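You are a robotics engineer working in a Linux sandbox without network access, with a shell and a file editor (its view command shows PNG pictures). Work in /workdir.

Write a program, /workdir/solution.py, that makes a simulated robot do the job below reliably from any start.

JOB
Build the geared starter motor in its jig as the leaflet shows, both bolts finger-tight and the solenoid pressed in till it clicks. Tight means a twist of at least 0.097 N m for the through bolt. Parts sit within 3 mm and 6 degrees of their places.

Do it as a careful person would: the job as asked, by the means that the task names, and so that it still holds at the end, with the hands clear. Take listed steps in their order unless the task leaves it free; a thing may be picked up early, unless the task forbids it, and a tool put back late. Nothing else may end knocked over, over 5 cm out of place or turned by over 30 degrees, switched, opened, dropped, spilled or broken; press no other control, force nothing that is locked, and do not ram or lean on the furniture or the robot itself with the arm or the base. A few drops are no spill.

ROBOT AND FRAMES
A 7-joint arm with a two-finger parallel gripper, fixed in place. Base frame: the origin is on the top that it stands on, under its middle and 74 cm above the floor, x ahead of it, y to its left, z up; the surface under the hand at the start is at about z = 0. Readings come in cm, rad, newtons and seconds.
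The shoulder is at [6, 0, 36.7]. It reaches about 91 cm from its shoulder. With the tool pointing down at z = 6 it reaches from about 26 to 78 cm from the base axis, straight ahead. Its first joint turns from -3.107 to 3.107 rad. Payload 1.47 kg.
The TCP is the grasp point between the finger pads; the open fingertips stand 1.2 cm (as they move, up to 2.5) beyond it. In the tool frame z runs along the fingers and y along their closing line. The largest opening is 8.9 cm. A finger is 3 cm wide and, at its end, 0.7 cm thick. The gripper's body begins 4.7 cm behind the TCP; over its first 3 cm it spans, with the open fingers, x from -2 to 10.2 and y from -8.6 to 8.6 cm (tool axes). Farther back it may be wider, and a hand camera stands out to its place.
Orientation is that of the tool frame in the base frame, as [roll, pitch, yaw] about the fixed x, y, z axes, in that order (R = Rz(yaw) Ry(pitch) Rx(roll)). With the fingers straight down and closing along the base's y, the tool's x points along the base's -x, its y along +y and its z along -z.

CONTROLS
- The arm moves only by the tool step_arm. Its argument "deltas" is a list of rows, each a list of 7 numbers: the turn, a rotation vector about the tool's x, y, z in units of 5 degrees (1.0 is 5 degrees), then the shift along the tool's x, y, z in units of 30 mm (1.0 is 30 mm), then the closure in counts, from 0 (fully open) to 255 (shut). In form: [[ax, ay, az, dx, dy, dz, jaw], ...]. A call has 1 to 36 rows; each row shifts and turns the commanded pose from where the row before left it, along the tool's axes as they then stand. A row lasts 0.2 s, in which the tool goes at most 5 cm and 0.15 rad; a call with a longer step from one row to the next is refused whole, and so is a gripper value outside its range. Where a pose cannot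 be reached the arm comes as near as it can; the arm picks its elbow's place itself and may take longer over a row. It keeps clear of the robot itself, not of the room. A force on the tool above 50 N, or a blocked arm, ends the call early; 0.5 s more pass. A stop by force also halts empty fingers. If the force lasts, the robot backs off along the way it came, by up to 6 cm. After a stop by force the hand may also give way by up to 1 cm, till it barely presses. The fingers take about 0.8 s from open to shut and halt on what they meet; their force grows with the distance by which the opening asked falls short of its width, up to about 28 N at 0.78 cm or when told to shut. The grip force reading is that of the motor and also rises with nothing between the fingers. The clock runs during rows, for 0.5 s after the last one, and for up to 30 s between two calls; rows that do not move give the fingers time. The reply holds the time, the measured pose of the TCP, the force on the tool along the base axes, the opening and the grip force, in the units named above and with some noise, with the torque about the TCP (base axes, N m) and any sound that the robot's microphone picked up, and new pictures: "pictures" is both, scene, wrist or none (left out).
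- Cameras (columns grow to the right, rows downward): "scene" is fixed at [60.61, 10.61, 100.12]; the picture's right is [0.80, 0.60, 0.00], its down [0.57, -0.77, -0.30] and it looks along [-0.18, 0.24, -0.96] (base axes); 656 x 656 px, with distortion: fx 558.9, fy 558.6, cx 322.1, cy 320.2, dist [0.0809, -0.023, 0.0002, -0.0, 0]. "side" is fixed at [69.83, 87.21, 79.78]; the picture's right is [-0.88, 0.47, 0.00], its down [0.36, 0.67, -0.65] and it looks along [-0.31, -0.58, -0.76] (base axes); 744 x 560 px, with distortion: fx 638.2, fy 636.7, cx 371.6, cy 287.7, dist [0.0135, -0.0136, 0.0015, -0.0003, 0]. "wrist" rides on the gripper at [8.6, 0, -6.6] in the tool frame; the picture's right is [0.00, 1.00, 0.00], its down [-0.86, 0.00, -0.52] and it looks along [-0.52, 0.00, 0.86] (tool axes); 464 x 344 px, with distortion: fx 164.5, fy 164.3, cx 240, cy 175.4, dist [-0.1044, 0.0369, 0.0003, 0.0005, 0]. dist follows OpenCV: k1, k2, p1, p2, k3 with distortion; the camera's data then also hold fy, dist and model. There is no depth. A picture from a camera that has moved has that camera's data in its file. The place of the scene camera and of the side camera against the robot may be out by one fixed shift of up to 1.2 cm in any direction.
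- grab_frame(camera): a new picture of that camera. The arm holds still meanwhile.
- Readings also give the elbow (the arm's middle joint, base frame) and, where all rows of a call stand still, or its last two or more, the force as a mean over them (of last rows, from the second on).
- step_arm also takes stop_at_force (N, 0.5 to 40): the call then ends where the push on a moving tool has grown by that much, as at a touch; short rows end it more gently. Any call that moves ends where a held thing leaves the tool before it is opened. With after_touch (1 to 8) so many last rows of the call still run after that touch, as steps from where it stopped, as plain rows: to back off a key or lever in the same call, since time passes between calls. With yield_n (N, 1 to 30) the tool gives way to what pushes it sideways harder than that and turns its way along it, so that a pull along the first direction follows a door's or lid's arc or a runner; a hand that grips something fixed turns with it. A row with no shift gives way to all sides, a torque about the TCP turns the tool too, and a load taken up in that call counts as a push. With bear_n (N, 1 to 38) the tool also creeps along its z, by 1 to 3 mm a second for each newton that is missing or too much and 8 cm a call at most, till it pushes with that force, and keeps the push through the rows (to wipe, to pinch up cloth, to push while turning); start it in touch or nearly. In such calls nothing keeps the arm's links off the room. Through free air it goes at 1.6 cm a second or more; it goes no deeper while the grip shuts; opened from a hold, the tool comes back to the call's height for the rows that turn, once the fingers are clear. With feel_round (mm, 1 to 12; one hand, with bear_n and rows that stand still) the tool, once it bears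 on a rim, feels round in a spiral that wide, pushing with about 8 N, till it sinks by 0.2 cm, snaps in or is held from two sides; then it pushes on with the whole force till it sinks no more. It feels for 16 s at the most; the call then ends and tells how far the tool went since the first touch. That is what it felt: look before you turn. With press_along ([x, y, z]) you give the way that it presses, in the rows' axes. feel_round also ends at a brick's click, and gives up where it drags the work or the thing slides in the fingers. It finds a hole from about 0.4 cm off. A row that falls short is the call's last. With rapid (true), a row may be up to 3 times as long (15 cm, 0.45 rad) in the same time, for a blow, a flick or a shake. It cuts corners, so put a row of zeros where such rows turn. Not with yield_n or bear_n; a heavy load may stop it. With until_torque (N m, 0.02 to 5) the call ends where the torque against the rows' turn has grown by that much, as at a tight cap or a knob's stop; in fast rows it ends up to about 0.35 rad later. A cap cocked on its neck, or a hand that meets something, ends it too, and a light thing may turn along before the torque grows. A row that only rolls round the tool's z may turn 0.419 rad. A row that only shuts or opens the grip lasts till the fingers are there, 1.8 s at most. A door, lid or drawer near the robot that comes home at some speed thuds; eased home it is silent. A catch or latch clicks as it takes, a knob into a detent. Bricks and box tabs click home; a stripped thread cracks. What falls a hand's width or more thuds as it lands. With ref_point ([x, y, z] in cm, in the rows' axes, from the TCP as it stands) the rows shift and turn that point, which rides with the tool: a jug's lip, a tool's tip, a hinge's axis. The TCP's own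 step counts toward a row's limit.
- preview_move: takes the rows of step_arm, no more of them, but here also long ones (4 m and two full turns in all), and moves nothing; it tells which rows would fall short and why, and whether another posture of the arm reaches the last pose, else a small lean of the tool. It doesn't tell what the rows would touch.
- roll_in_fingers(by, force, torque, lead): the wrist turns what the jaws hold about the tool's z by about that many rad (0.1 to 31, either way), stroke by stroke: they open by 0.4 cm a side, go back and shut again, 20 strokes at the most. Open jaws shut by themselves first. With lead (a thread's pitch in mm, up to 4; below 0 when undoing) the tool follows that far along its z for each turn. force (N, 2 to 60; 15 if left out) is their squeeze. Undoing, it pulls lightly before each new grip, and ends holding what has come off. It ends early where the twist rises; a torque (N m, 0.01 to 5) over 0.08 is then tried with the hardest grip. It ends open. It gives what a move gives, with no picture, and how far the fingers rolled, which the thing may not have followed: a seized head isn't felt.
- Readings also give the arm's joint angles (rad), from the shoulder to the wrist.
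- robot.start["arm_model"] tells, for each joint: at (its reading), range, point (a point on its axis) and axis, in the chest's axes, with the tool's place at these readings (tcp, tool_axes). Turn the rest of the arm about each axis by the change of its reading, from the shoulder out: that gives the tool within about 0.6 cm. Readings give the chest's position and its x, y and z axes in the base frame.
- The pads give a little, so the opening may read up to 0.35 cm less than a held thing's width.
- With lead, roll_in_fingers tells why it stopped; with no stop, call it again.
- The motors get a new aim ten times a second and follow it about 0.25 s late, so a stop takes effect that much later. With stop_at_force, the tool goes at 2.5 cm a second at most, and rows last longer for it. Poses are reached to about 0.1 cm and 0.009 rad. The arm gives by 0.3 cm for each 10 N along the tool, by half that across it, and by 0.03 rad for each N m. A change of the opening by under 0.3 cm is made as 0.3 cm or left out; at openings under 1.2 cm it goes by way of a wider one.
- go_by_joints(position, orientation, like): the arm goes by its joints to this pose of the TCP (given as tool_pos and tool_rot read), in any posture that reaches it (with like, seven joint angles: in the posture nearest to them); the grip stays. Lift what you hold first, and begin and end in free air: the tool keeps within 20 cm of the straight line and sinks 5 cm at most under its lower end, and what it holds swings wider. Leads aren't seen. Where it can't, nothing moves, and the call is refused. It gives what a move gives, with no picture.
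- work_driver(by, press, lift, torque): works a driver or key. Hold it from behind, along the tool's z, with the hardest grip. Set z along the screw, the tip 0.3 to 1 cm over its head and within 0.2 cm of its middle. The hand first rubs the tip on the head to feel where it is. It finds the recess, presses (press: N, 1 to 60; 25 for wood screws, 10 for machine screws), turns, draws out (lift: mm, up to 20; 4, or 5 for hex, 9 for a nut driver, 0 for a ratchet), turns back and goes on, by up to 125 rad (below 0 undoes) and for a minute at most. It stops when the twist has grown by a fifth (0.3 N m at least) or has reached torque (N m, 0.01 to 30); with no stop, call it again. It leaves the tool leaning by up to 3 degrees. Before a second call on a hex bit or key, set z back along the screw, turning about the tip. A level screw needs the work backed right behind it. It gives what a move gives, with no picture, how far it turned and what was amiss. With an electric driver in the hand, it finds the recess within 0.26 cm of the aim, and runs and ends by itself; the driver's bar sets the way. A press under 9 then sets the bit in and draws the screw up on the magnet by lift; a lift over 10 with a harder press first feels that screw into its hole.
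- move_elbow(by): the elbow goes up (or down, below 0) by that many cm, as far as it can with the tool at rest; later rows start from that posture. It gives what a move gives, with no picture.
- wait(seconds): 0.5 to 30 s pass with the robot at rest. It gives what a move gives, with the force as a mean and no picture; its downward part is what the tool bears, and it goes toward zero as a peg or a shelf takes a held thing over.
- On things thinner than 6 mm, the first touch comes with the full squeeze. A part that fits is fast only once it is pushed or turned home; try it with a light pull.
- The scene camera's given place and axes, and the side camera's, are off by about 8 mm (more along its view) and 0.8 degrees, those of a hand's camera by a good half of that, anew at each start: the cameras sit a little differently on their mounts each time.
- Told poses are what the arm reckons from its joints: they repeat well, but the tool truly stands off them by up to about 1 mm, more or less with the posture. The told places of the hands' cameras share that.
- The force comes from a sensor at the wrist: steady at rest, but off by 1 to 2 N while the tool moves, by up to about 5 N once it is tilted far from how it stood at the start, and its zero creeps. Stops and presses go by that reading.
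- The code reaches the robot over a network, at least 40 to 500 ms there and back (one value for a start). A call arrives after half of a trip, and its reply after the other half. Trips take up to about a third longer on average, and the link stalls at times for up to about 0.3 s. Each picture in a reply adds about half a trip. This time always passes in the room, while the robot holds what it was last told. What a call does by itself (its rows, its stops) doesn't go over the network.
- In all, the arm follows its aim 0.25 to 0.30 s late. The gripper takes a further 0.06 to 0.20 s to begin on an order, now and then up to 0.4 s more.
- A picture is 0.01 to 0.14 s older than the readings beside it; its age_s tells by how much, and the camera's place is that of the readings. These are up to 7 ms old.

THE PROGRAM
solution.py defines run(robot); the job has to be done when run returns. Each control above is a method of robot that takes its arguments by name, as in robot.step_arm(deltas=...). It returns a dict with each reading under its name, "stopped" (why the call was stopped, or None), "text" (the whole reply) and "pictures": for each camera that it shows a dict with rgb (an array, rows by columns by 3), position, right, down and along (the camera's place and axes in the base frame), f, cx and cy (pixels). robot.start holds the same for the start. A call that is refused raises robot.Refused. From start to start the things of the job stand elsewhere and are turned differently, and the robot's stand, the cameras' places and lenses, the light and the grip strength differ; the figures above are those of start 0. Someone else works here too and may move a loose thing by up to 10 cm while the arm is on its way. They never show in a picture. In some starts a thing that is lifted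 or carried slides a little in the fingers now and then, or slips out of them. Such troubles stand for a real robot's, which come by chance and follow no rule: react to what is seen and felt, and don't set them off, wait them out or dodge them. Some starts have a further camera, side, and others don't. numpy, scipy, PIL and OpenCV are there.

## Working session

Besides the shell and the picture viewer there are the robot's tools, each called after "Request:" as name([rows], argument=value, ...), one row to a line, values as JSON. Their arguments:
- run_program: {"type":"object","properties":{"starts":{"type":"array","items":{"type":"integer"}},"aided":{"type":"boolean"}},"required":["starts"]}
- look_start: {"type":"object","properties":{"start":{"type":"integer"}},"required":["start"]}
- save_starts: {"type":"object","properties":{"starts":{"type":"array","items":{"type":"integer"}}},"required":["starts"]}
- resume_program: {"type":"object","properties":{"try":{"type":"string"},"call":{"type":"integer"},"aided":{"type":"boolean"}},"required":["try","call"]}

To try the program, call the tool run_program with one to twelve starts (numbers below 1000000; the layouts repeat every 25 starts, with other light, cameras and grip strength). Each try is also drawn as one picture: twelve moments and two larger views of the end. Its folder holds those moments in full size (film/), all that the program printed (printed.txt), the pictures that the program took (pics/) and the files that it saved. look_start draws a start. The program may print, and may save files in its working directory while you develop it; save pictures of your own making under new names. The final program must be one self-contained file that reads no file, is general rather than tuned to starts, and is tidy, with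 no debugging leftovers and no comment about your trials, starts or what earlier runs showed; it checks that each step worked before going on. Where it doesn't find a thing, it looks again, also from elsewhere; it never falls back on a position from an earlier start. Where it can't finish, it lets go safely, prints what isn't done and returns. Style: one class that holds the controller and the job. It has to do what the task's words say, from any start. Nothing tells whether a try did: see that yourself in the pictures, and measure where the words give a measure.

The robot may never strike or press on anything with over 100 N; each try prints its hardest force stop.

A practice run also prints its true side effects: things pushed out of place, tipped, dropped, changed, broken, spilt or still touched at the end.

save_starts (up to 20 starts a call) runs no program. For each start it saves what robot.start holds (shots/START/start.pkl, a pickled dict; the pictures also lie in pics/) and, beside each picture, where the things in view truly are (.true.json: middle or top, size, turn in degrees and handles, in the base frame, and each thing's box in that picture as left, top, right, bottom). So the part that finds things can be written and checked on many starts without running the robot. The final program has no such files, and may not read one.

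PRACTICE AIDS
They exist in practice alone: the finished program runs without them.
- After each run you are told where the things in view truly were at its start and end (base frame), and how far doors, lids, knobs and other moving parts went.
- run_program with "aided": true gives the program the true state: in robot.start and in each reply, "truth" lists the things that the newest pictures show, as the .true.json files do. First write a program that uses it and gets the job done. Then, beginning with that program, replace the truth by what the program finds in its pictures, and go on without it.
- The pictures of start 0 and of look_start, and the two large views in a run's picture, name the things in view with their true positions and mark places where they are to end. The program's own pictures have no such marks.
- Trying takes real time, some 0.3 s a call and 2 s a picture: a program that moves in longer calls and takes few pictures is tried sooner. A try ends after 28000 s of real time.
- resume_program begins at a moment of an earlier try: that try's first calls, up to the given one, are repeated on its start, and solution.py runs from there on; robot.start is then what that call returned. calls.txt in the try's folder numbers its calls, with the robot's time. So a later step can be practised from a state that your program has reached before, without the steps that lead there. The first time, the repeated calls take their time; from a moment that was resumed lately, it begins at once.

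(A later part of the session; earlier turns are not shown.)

```bash
cd /workdir && cat mk.sh && wc -l src/*.py dev/harness.py
```

```text
#!/bin/bash
cd /workdir; cat src/1_vision.py src/2_job.py > solution.py
if [ "$1" = dev ]; then cat dev/harness.py >> solution.py; [ -n "$2" ] && cat "$2" >> solution.py; fi
python3 -c "import ast;ast.parse(open('/workdir/solution.py').read())"
  550 src/1_vision.py
  450 src/2_job.py
   87 dev/harness.py
 1087 total
```

```bash
cd /workdir && cat src/1_vision.py
```

```text
"""Builds the geared starter motor in its jig, in the order of the leaflet.

Each thing is modelled as a few coloured prisms. The same models serve to find it in a
picture, to fit its pose to the picture's edges and to keep the hand clear of it.
Lengths are in cm, angles in rad, poses are 4 x 4 matrices in the base frame.
"""
from collections import namedtuple

import cv2
import numpy as np
from scipy.spatial.transform import Rotation

# ------------------------------------------------------------------------------ poses

UP = np.array([0.0, 0.0, 1.0])


def wrap(angle, period=2 * np.pi):
    return (angle + period / 2) % period - period / 2


def shift(x=0.0, y=0.0, z=0.0):
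    pose = np.eye(4)
    pose[:3, 3] = x, y, z
    return pose


def turn(x=0.0, y=0.0, z=0.0):
    pose = np.eye(4)
    pose[:3, :3] = Rotation.from_rotvec([x, y, z]).as_matrix()
    return pose


def turn_about(point, vector):
    return shift(*point) @ turn(*vector) @ shift(*-np.asarray(point))


def inverse(pose):
    return np.linalg.inv(pose)


def apply(pose, points):
    return np.asarray(points, float) @ pose[:3, :3].T + pose[:3, 3]


def unit(vectors):
    return vectors / np.maximum(np.linalg.norm(vectors, axis=-1, keepdims=True), 1e-9)


def heading(angles):
    return np.stack([np.cos(angles), np.sin(angles), np.zeros_like(angles)], -1)


def swing(a, b):
    """The shortest rotation vector that takes direction a to direction b."""
    axis = np.cross(a, b)
    return unit(axis) * np.arctan2(np.linalg.norm(axis), np.dot(a, b))


def yaw_of(pose):
    return np.arctan2(pose[1, 0], pose[0, 0])


def tilt_of(pose):
    return np.arccos(np.clip(pose[2, 2], -1, 1))


def apart(a, b):
    """The level distance between two poses."""
    return np.linalg.norm(a[:2, 3] - b[:2, 3])


# ----------------------------------------------------------------------------- models

LIGHT, GREY, STEEL, DARK, BLACK, BRASS, OCHRE, COPPER, RUST, BLUE, WOOD = range(11)
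BRIGHTNESS = np.array([200, 105, 105, 42, 15, 200, 105, 115, 65, 85, 110])
WALL_COLOUR = {LIGHT: GREY, STEEL: DARK, DARK: BLACK, BLACK: BLACK, BRASS: OCHRE,
               OCHRE: OCHRE, COPPER: RUST, BLUE: DARK}
FACETS = heading(np.arange(24) * np.pi / 12)

Prism = namedtuple('Prism', 'circles low high top wall holes planes reach centre radius')
Model = namedtuple('Model', 'prisms points tangents')
Thing = namedtuple('Thing', 'model pose')


def prism(circles, low, high, colour, holes=(), wall=None):
    """The convex hull of circles (x, y, r), counterclockwise, between two heights.

    Holes are (x, y, r, depth of the chamfer)."""
    circles = np.array(circles, float)
    sides = np.vstack([FACETS, heading(hull_angles(circles))])
    reach = (sides[:, :2] @ circles[:, :2].T + circles[:, 2]).max(1)
    middle = circles[:, :2].mean(0)
    across = (np.linalg.norm(circles[:, :2] - middle, axis=1) + circles[:, 2]).max()
    return Prism(circles, low, high, colour, WALL_COLOUR[colour] if wall is None else wall,
                 holes, np.vstack([UP, -UP, sides]), np.r_[high, -low, reach],
                 np.r_[middle, (low + high) / 2], np.hypot(across, (high - low) / 2))


def disc(radius, low, high, colour, bore=0.0, chamfer=0.0, at=(0, 0), wall=None):
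    holes = [(*at, bore, chamfer)] if bore else ()
    return prism([(*at, radius)], low, high, colour, holes, wall)


def box(x0, x1, y0, y1, low, high, colour, holes=()):
    return prism([(x0, y0, 0), (x1, y0, 0), (x1, y1, 0), (x0, y1, 0)], low, high, colour, holes)


def hull_angles(circles):
    """Directions of the outward normals of the straight sides of a hull of circles."""
    if len(circles) == 1:
        return np.zeros(0)
    step = np.roll(circles, -1, 0) - circles
    return np.arctan2(step[:, 1], step[:, 0]) - np.arccos(-step[:, 2] / np.hypot(*step[:, :2].T))


def outline(circles, height):
    """Rows of (point, tangent) round a hull of circles."""
    def fractions(length):
        count = int(np.ceil(min(length / 0.12, 8 * np.sqrt(length))))
        return (np.arange(count) + 0.5) / max(count, 1)

    def row(circle, angle):
        x, y, r = circle
        c, s = np.cos(angle), np.sin(angle)
        return x + r * c, y + r * s, height, -s, c, 0

    circles = np.asarray(circles, float)
    if len(circles) == 1:
        return [row(circles[0], 2 * np.pi * f) for f in fractions(2 * np.pi * circles[0, 2])]
    rows, angles = [], hull_angles(circles)
    for i, (a, b) in enumerate(zip(circles, np.roll(circles, -1, 0))):
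        arc = (angles[i] - angles[i - 1]) % (2 * np.pi)
        rows += [row(a, angles[i - 1] + arc * f) for f in fractions(arc * a[2] / 2)]
        rows += [row(a + (b - a) * f, angles[i]) for f in fractions(np.hypot(*(b - a)[:2]) / 2)]
    return rows


def model(*prisms):
    rows = []
    for p in prisms:
        rows += outline(p.circles, p.high) + outline(p.circles, p.low)
        for x, y, r, chamfer in p.holes:
            rows += outline([(x, y, r)], p.high - chamfer) + outline([(x, y, r)], p.low + chamfer)
    rows = np.array(rows)
    return Model(prisms, rows[:, :3], rows[:, 3:])


PINS = 1.35 * heading(np.radians([90, 210, 330]))
BOLT_SPAN = 4.0
SOCKET_Y = -5.6
DECK = 6.0

JIG = model(
    prism([(BOLT_SPAN, 0, 1.0), (0, 0, 3.5), (-BOLT_SPAN, 0, 1.0), (0, SOCKET_Y, 2.3)],
          4.4, DECK, LIGHT,
          [(0, 0, 1.485, 0.23), (0, SOCKET_Y, 0.94, 0.24),
           (BOLT_SPAN, 0, 0.335, 0.25), (-BOLT_SPAN, 0, 0.335, 0.25)]),
    box(-7.82, 7.82, -11.0, 7.45, 0, 0.6, BLUE),
    *[disc(0.8, 0.6, 0.85, LIGHT, at=(x, y), wall=LIGHT)
      for x in (-6.8, 6.8) for y in (-9.97, 6.42)])
SHAFT = model(
    disc(1.1, 0, 2.0, STEEL), disc(1.4, 2.0, 5.3, STEEL), disc(2.18, 5.3, 5.97, STEEL),
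    *[disc(0.24, 5.97, 6.95, LIGHT, at=pin[:2], wall=DARK) for pin in PINS])
PLANET = model(disc(0.82, 0, 1.0, BRASS, 0.27, 0.02))
RING = model(disc(2.7, 0, 2.35, LIGHT, 2.22))
SHIELD = model(disc(2.7, 0, 0.4, LIGHT, 0.53), disc(1.16, 0.4, 1.4, LIGHT, 0.53, 0.2))
ARMATURE = model(
    disc(0.5, 0, 2.9, STEEL), disc(2.0, 2.9, 6.3, STEEL), disc(1.7, 6.3, 6.8, COPPER),
    disc(1.1, 6.8, 8.5, COPPER), disc(0.4, 8.5, 9.72, LIGHT))
CASING = model(
    disc(3.1, 0, 6.78, DARK, 2.75), disc(3.1, 6.78, 7.41, DARK, 2.75, wall=LIGHT),
    disc(3.1, 7.41, 8.2, DARK, 2.75), disc(2.75, 4.0, 7.62, DARK, 2.09))
BRUSH_PLATE = model(
    disc(3.08, 0, 0.3, COPPER, 1.16),
    box(1.4, 2.4, -0.6, 0.6, 0.3, 1.3, BRASS), box(-2.4, -1.4, -0.6, 0.6, 0.3, 1.3, BRASS),
    box(-0.6, 0.6, 1.4, 2.4, 0.3, 1.3, BRASS), box(-0.6, 0.6, -2.4, -1.4, 0.3, 1.3, BRASS))
COVER = model(
    disc(3.1, 0, 1.5, LIGHT, 2.75),
    prism([(BOLT_SPAN, 0, 0.9), (0, 0, 3.1), (-BOLT_SPAN, 0, 0.9), (0, 0, 3.1)], 1.5, 2.1, LIGHT,
          [(BOLT_SPAN, 0, 0.35, 0.13), (-BOLT_SPAN, 0, 0.35, 0.13)]),
    disc(1.17, 2.1, 3.2, LIGHT))
BOLT = model(
    disc(0.3, 0, 11.45, BRASS), disc(0.75, 11.45, 11.6, BRASS),
    prism(0.68 * heading(np.arange(6) * np.pi / 3), 11.6, 12.6, BRASS))
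SOLENOID = model(
    disc(0.9, 0, 1.5, STEEL), disc(2.0, 1.5, 5.45, BRASS), disc(1.9, 5.45, 6.4, DARK),
    *[disc(r, low, high, COPPER, at=(x, 0))
      for x in (-1, 1) for r, low, high in ((0.5, 6.4, 6.85), (0.28, 6.85, 7.58))])

# The racks are given in the jig's frame, the robot's stand in the base frame.
RACKS = model(box(13.9, 20.1, -13.6, 8.6, 0, 5.6, OCHRE), box(24.9, 28.1, -6.1, 4.1, 0, 5.6, OCHRE))
STAND = model(box(-13.5, 14.3, -13.5, 21.5, 5.0, 10.2, DARK), disc(12.0, 0, 5.0, DARK),
              disc(6.0, 10.2, 30.0, LIGHT, at=(6, 0)))
LEAFLET = model(box(-21, 21, 0.3, 29.7, -0.1, 0, LIGHT))
LEAFLET_SLOPE = np.radians(63)


def fingertip(opening):
    """How far the fingertips stand beyond the TCP; the fingers swing on 5.5 cm links."""
    return np.sqrt(5.5 ** 2 - (opening / 2 - 0.89) ** 2) - 3.0


def hand_prisms(opening):
    """The fingers, knuckles and palm in the tool frame."""
    tip, half = fingertip(opening), opening / 2
    prisms = [box(-2, 2, -5, 5, -7.7, -4.7, LIGHT)]
    for inner, outer, low, high in ((0, 0.75, 3.7, 0), (0.2, 2.2, 5.0, 3.7), (0.2, 4.1, 8.5, 5.0)):
        for side in (-1, 1):
            y0, y1 = sorted((side * (half + inner), side * (half + outer)))
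            prisms.append(box(-1.55, 1.55, y0, y1, tip - low, tip - high, BLACK))
    return prisms


def hand_points(opening):
    """Points on the outside of the hand, its camera and the wrist, in the tool frame."""
    behind = [box(-3.8, 3.8, -5.2, 5.2, -15, -7.7, LIGHT), disc(4.8, -29, -15, LIGHT),
              box(3.8, 11.0, -2.2, 2.2, -12, -5.6, BLACK), box(-6.3, -2, -2.3, 2.3, -13, -7.7, BLACK)]
    points = []
    for p in hand_prisms(opening) + behind:
        stride, rise = (1, 0.7) if p.high > 0 else (3, 2.5)
        for height in np.linspace(p.low, p.high, 2 + int((p.high - p.low) / rise)):
            points += [row[:3] for row in outline(p.circles, height)[::stride]]
            points += [(x, y, height) for x, y, _ in p.circles]
    return np.array(points)


def clearance(points, things, limit=3.0):
    """The least distance from the points to the things, up to a limit; negative inside."""
    least = limit
    for shape, pose in things:
        local = apply(inverse(pose), points)
        for p in shape.prisms:
            near = local[np.linalg.norm(local - p.centre, axis=1) < p.radius + limit]
            if len(near):
                least = min(least, (near @ p.planes.T - p.reach).max(1).min())
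    return least


def cast(things, origin, rays, grow=0.0):
    """Distance and colour of what each unit ray meets first; inf and WOOD for none."""
    depth, colour = np.full(len(rays), np.inf), np.full(len(rays), WOOD)
    for shape, pose in things:
        eye, local = apply(inverse(pose), origin), rays @ pose[:3, :3]
        for p in shape.prisms:
            towards = p.centre - eye
            index = np.flatnonzero(towards @ towards - (local @ towards) ** 2
                                   < (p.radius + 2 * abs(grow)) ** 2)
            if not len(index):
                continue
            d = local[index]
            rate = d @ p.planes.T + 1e-12
            t = (p.reach + grow - p.planes @ eye) / rate
            entries = np.where(rate < 0, t, -np.inf)
            enter, leave = entries.max(1), np.where(rate > 0, t, np.inf).min(1)
            on_end = entries.argmax(1) < 2
            for x, y, r, _ in p.holes:
                offset = eye[:2] - (x, y)
                inside = np.linalg.norm(offset + enter[:, None] * d[:, :2], axis=1) < r - grow
                a, b = (d[:, :2] ** 2).sum(1) + 1e-12, d[:, :2] @ offset
                root = np.sqrt(np.maximum(b * b - a * (offset @ offset - (r - grow) ** 2), 0))
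                enter = np.where(inside, (root - b) / a, enter)
                on_end &= ~inside
            hit = (enter < leave) & (enter > 0) & (enter < depth[index])
            depth[index[hit]] = enter[hit]
            colour[index[hit]] = np.where(on_end[hit] & (abs(pose[2, 2]) > 0.5), p.top, p.wall)
    return depth, colour


# ----------------------------------------------------------------------------- vision

View = namedtuple('View', 'pose focal centre dist image maps hand')
Match = namedtuple('Match', 'points found normals polarity expected')
Fit = namedtuple('Fit', 'pose score')


def colour_maps(image):
    """For each model colour, how well each pixel agrees with it (0 to 1)."""
    def ramp(value, zero, one):
        return np.clip((value - zero) / (one - zero), 0, 1)

    red, green, blue = cv2.split(cv2.GaussianBlur(image, (0, 0), 0.6))
    a, b = np.log((red + 10) / (green + 10)), np.log((blue + 10) / (green + 10))
    warmth, yellow = a - b, -a - b
    neutral = ramp(warmth, 0.30, 0.20) * ramp(warmth, -0.24, -0.14)
    black = ramp(np.maximum(red, blue), 70, 45)
    brass = ramp(yellow, 0.13, 0.26)
    copper = ramp(a, 0.33, 0.43) * ramp(yellow, 0.25, 0.1)
    maps = {LIGHT: neutral * ramp(green, 100, 145), GREY: neutral * ramp(green, 25, 55),
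            STEEL: neutral * ramp(green, 35, 55) * ramp(green, 180, 150),
            DARK: np.maximum(black, neutral * ramp(green, 130, 90)), BLACK: black,
            BRASS: brass * ramp(green, 90, 130), OCHRE: brass, COPPER: copper, RUST: copper,
            BLUE: ramp(warmth, -0.06, -0.16)}
    return [maps[colour].astype(np.float32) for colour in range(WOOD)]


def make_view(picture, mount=np.eye(4), hand=()):
    """A picture with its camera's pose, corrected by the error of the mount."""
    pose = shift(*picture['position'])
    axes = np.array([picture['right'], picture['down'], picture['along']]).T
    pose[:3, :3] = Rotation.from_matrix(axes).as_matrix()
    image = np.asarray(picture['rgb'], np.float32)
    return View(pose @ mount, np.array([picture['f'], picture.get('fy', picture['f'])]),
                np.array([picture['cx'], picture['cy']]), picture.get('dist', np.zeros(5)),
                image, colour_maps(image), list(hand))


def project(view, points):
    local = (points - view.pose[:3, 3]) @ view.pose[:3, :3]
    depth = np.maximum(local[..., 2], 0.1)
    x, y = np.clip(local[..., 0] / depth, -1.9, 1.9), np.clip(local[..., 1] / depth, -1.9, 1.9)
    k1, k2, p1, p2, k3 = view.dist
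    limit = 1.5 * np.sum((view.centre / view.focal) ** 2)
    r2 = np.minimum(x * x + y * y, limit)
    gain = 1 + r2 * (k1 + r2 * (k2 + r2 * k3))
    bent = np.stack([x * gain + 2 * p1 * x * y + p2 * (r2 + 2 * x * x),
                     y * gain + 2 * p2 * x * y + p1 * (r2 + 2 * y * y)], -1)
    return bent * view.focal + view.centre


def in_picture(view, pixels, margin=3):
    size = np.array(view.image.shape[1::-1])
    return ((pixels > margin) & (pixels < size - 1 - margin)).all(-1)


def sample(image, pixels, method=cv2.INTER_LINEAR):
    return cv2.remap(image, pixels.astype(np.float32), None, method,
                     borderMode=cv2.BORDER_REPLICATE)


def colour_search(view, shape, poses, radius, others=(), count=1):
    """Slides a drawing of the model, in each of the poses, over a level square.

    Returns the best fits by colour; what the hand or other things hide counts as unknown."""
    eye = view.pose[:3, 3]
    middle = apply(poses[0], (shape.points.min(0) + shape.points.max(0)) / 2)
    size = np.ptp(shape.points, axis=0).max()
    cell = max(1.2 * np.linalg.norm(middle - eye) / view.focal[0], size / 50)
    halo = int(np.ceil(max(0.5, size / 20) / cell))
    rays = np.vstack([apply(pose, shape.points[::3]) for pose in poses]) - eye
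    if rays[:, 2].max() > -1:
        return []
    shadow = eye + rays * ((middle[2] - eye[2]) / rays[:, 2:])
    half = int(np.abs(shadow - middle).max() / cell) + halo + 2
    steps = int(radius / cell)
    if half > 150:
        return []
    line = np.arange(-half - steps, half + steps + 1) * cell
    plane = middle + np.stack([*np.meshgrid(line, line), np.zeros((len(line),) * 2)], -1)
    pixels, rays = project(view, plane), unit(plane - eye)
    cover = cast([*others, *view.hand], eye, rays.reshape(-1, 3), 0.1)[0].reshape(plane.shape[:2])
    seen = in_picture(view, pixels, 0) & (cover > np.linalg.norm(plane - eye, axis=-1))
    if not seen.any():
        return []
    ground = [np.where(seen, sample(m, pixels), np.float32(0.35)) for m in view.maps]
    inner = rays[steps:len(line) - steps, steps:len(line) - steps]
    scores = []
    for pose in poses:
        drawing = cast([Thing(shape, pose)], eye, inner.reshape(-1, 3))[1].reshape(inner.shape[:2])
        areas = np.bincount(drawing.ravel(), minlength=WOOD + 1)[:WOOD]
        weights = areas ** 0.7 * np.where(np.arange(WOOD) == GREY, 0.4, 1)
        weights /= max(weights.sum(), 1e-9)
        body = (drawing != WOOD).astype(np.float32)
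        rim = cv2.dilate(body, np.ones((2 * halo + 1,) * 2)) - body
        score = np.zeros((2 * steps + 1,) * 2, np.float32)
        for colour in np.flatnonzero(areas):
            kernel = (drawing == colour) / areas[colour] - 0.6 * rim / max(rim.sum(), 1)
            score += weights[colour] * cv2.matchTemplate(ground[colour], kernel.astype(np.float32),
                                                         cv2.TM_CCORR)
        scores.append(score)
    best, which = np.max(scores, 0), np.argmax(scores, 0)
    fits = []
    for _ in range(count):
        row, column = np.unravel_index(best.argmax(), best.shape)
        move = shift((column - steps) * cell, (row - steps) * cell)
        fits.append(Fit(move @ poses[which[row, column]], float(best[row, column])))
        cv2.circle(best, (int(column), int(row)), int(min(size, 4) / cell), -1, -1)
    return fits


def visible_edges(view, thing, others):
    """The model's edge points that the view shows, their normals in the picture, and
    whether the picture should get darker (1), lighter (-1) or just change (0) along them."""
    shape, pose = thing
    eye = view.pose[:3, 3]
    local_eye = apply(inverse(pose), eye)
    points, tangents = [shape.points], [shape.tangents]
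    for p in shape.prisms:
        x, y, r = p.circles[0]
        away = np.hypot(local_eye[0] - x, local_eye[1] - y)
        if len(p.circles) == 1 and away > r + 1:
            angles = (np.arctan2(local_eye[1] - y, local_eye[0] - x)
                      + np.array([-1, 1]) * np.arccos(r / away))
            for height in np.arange(p.low + 0.4, p.high - 0.25, 0.4):
                points.append(r * heading(angles) + (x, y, height))
                tangents.append([UP, UP])
    points, tangents = apply(pose, np.vstack(points)), np.vstack(tangents) @ pose[:3, :3].T
    distance, rays = np.linalg.norm(points - eye, axis=1), unit(points - eye)
    keep = in_picture(view, project(view, points))
    keep &= cast([thing], eye, rays, -0.04)[0] > distance - 0.4
    keep &= cast([*others, *view.hand], eye, rays, 0.15)[0] > distance
    keep &= points[:, 2] > 0.17
    points, tangents, rays = points[keep], tangents[keep], rays[keep]
    sideways = unit(np.cross(rays, tangents)) * 0.1
    before, after = (cast([thing, *others], eye, unit(points + s * sideways - eye))[1]
                     for s in (-1, 1))
    pixels = project(view, points)
    normals = unit(project(view, points + 0.01 * tangents) - pixels)[:, ::-1] * (1, -1)
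    normals *= np.sign(((project(view, points + sideways) - pixels) * normals).sum(1))[:, None]
    contrast = np.log(BRIGHTNESS[before] / BRIGHTNESS[after])
    polarity = np.where(np.abs(contrast) > 0.5, np.sign(contrast), 0)
    for p in shape.prisms:
        for x, y, r, chamfer in p.holes:
            if chamfer > 0.05:
                outward = points - apply(pose, (x, y, p.high - chamfer))
                on_hole = np.linalg.norm(outward, axis=1) < r + 0.001
                polarity[on_hole] = -np.sign((outward * sideways).sum(1))[on_hole]
    keep = (before != after) | (polarity != 0)
    return points[keep], normals[keep], polarity[keep]


def edge_strength(difference, polarity):
    size = np.sqrt((difference ** 2).mean(-1))
    return size * (difference.sum(-1) * polarity >= 0)


def edge_scan(view, thing, others, moves):
    """The pose, out of the given moves of the thing, whose outline lies best on edges."""
    points, normals, polarity = visible_edges(view, thing, others)
    if len(points) < 6:
        return thing.pose
    pixels = project(view, np.array([apply(move, points) for move in moves]))
    strength = edge_strength(sample(view.image, pixels - normals)
                             - sample(view.image, pixels + normals), polarity)
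    return moves[(strength / (strength + 25)).sum(1).argmax()] @ thing.pose


def match_edges(view, thing, others, span):
    """Looks for each visible model edge within span pixels along its normal."""
    points, normals, polarity = visible_edges(view, thing, others)
    if not len(points):
        return Match(points, normals, normals, polarity, 0)
    offsets = np.arange(-span - 0.75, span + 0.76, 0.25)
    pixels = project(view, points)
    profile = sample(view.image, pixels[:, None] + offsets[:, None] * normals[:, None],
                     cv2.INTER_CUBIC)
    strength = edge_strength(profile[:, :-6] - profile[:, 6:], polarity[:, None])
    left, middle, right = strength[:, :-2], strength[:, 1:-1], strength[:, 2:]
    offsets = offsets[4:-4]
    peaks = middle * ((middle >= left) & (middle >= right))
    at = np.arange(len(points)), (peaks * np.exp(-(offsets / span) ** 2)).argmax(1)
    bend = np.minimum(left[at] - 2 * middle[at] + right[at], -1e-6)
    offset = offsets[at[1]] + 0.125 * np.clip((left[at] - right[at]) / bend, -1, 1)
    ok = peaks[at] > 8
    found = pixels + offset[:, None] * normals
    return Match(points[ok], found[ok], normals[ok], polarity[ok], len(points))


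def misfit(view, match, move, bloom):
    """Pixels from the moved model edges to the found ones; bright areas bloom a little."""
    error = project(view, apply(move, match.points)) - match.found
    return (error * match.normals).sum(1) + bloom * match.polarity


def robust_solve(residuals, x, sigmas, scale):
    """Gauss-Newton steps with Cauchy weights and a prior round zero; sigma 0 fixes a value."""
    x, free = x.copy(), np.flatnonzero(sigmas)
    prior = 1 / sigmas[free] ** 2
    base = residuals(x)
    jacobian = np.stack([(residuals(x + 1e-4 * np.eye(len(x))[i]) - base) / 1e-4 for i in free], 1)
    step = np.zeros(len(free))
    for _ in range(5):
        weights = 1 / (scale ** 2 + (base + jacobian @ step) ** 2) / 4
        step = -np.linalg.solve((jacobian.T * weights) @ jacobian + np.diag(prior),
                                (jacobian.T * weights) @ base + prior * x[free])
    x[free] += step
    return x


def fit_pose(views, thing, others, sigmas, spans=(3, 2, 1.5, 1.5)):
    """Fits a pose to the edges in the views. Sigmas tell how far it may be off, along and
    about the base axes. The score is the share of its visible edges that are there."""
    middle = apply(thing.pose, (0, 0, thing.model.points[:, 2].mean()))

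    def move(x):
        return shift(*x[:3]) @ turn_about(middle, x[3:6])

    x, score = np.zeros(7), 0.0
    for span in spans:
        moved, back = Thing(thing.model, move(x) @ thing.pose), inverse(move(x))
        matches = [match_edges(view, moved, others, span) for view in views]
        if sum(len(match.points) for match in matches) < 8:
            return Fit(thing.pose, 0.0)

        def residuals(y):
            return np.concatenate([misfit(view, match, move(y) @ back, y[6])
                                   for view, match in zip(views, matches)])

        x = robust_solve(residuals, x, np.r_[sigmas, 0.1], span / 4)
        score = np.sum(np.abs(residuals(x)) < 0.9) / sum(match.expected for match in matches)
    return Fit(move(x) @ thing.pose, float(score))


def scan_level(view, thing, others, radius):
    """Edge scan over level shifts."""
    pixel = np.linalg.norm(thing.pose[:3, 3] - view.pose[:3, 3]) / view.focal[0]
    line = np.linspace(-radius, radius, 2 * min(int(radius / pixel) + 1, 12) + 1)
    return edge_scan(view, thing, others, [shift(x, y) for x in line for y in line])


def scan_yaw(view, thing, others, period):
    """The turn of a thing about its own axis that puts most of its edges on edges."""
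    def strength(pose):
        points, normals, polarity = visible_edges(view, Thing(thing.model, pose), others)
        if not len(points):
            return 0.0
        pixels = project(view, points)[None]
        value = edge_strength(sample(view.image, pixels - normals)
                              - sample(view.image, pixels + normals), polarity)
        return np.mean(value / (value + 25))

    return max((thing.pose @ turn(z=a) for a in np.arange(0, period, 0.09)), key=strength)


def calibrate(views, jig, others):
    """The error of the hand camera's mount and the jig's pose, from views of the jig.

    Each view comes with the jig's pose as it appears in that view alone."""
    def mount(x):
        return shift(*x[:3]) @ turn(*x[3:6])

    def place(x):
        return shift(*x[6:8]) @ jig @ turn(z=x[8])

    def corrected(view, x):
        return view._replace(pose=view.pose @ mount(x))

    x = np.zeros(10)
    sigmas = np.array([0.6, 0.6, 0.6, 0.012, 0.012, 0.012, 3, 3, 0.1, 0.2])
    matches = [(match_edges(view, Thing(JIG, seen), others, 2), seen) for view, seen in views]
    for span in (8, 3, 2, 1.5, 1.5):
        def residuals(y):
            return np.concatenate([misfit(corrected(view, y), match, place(y) @ inverse(seen), y[9])
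                                   for (view, _), (match, seen) in zip(views, matches)])

        x = robust_solve(residuals, x, sigmas, span / 4)
        error = np.median(np.abs(residuals(x)))
        matches = [(match_edges(corrected(view, x), Thing(JIG, place(x)), others, min(span, 3)),
                    place(x)) for view, _ in views]
    return mount(x), place(x), error
```

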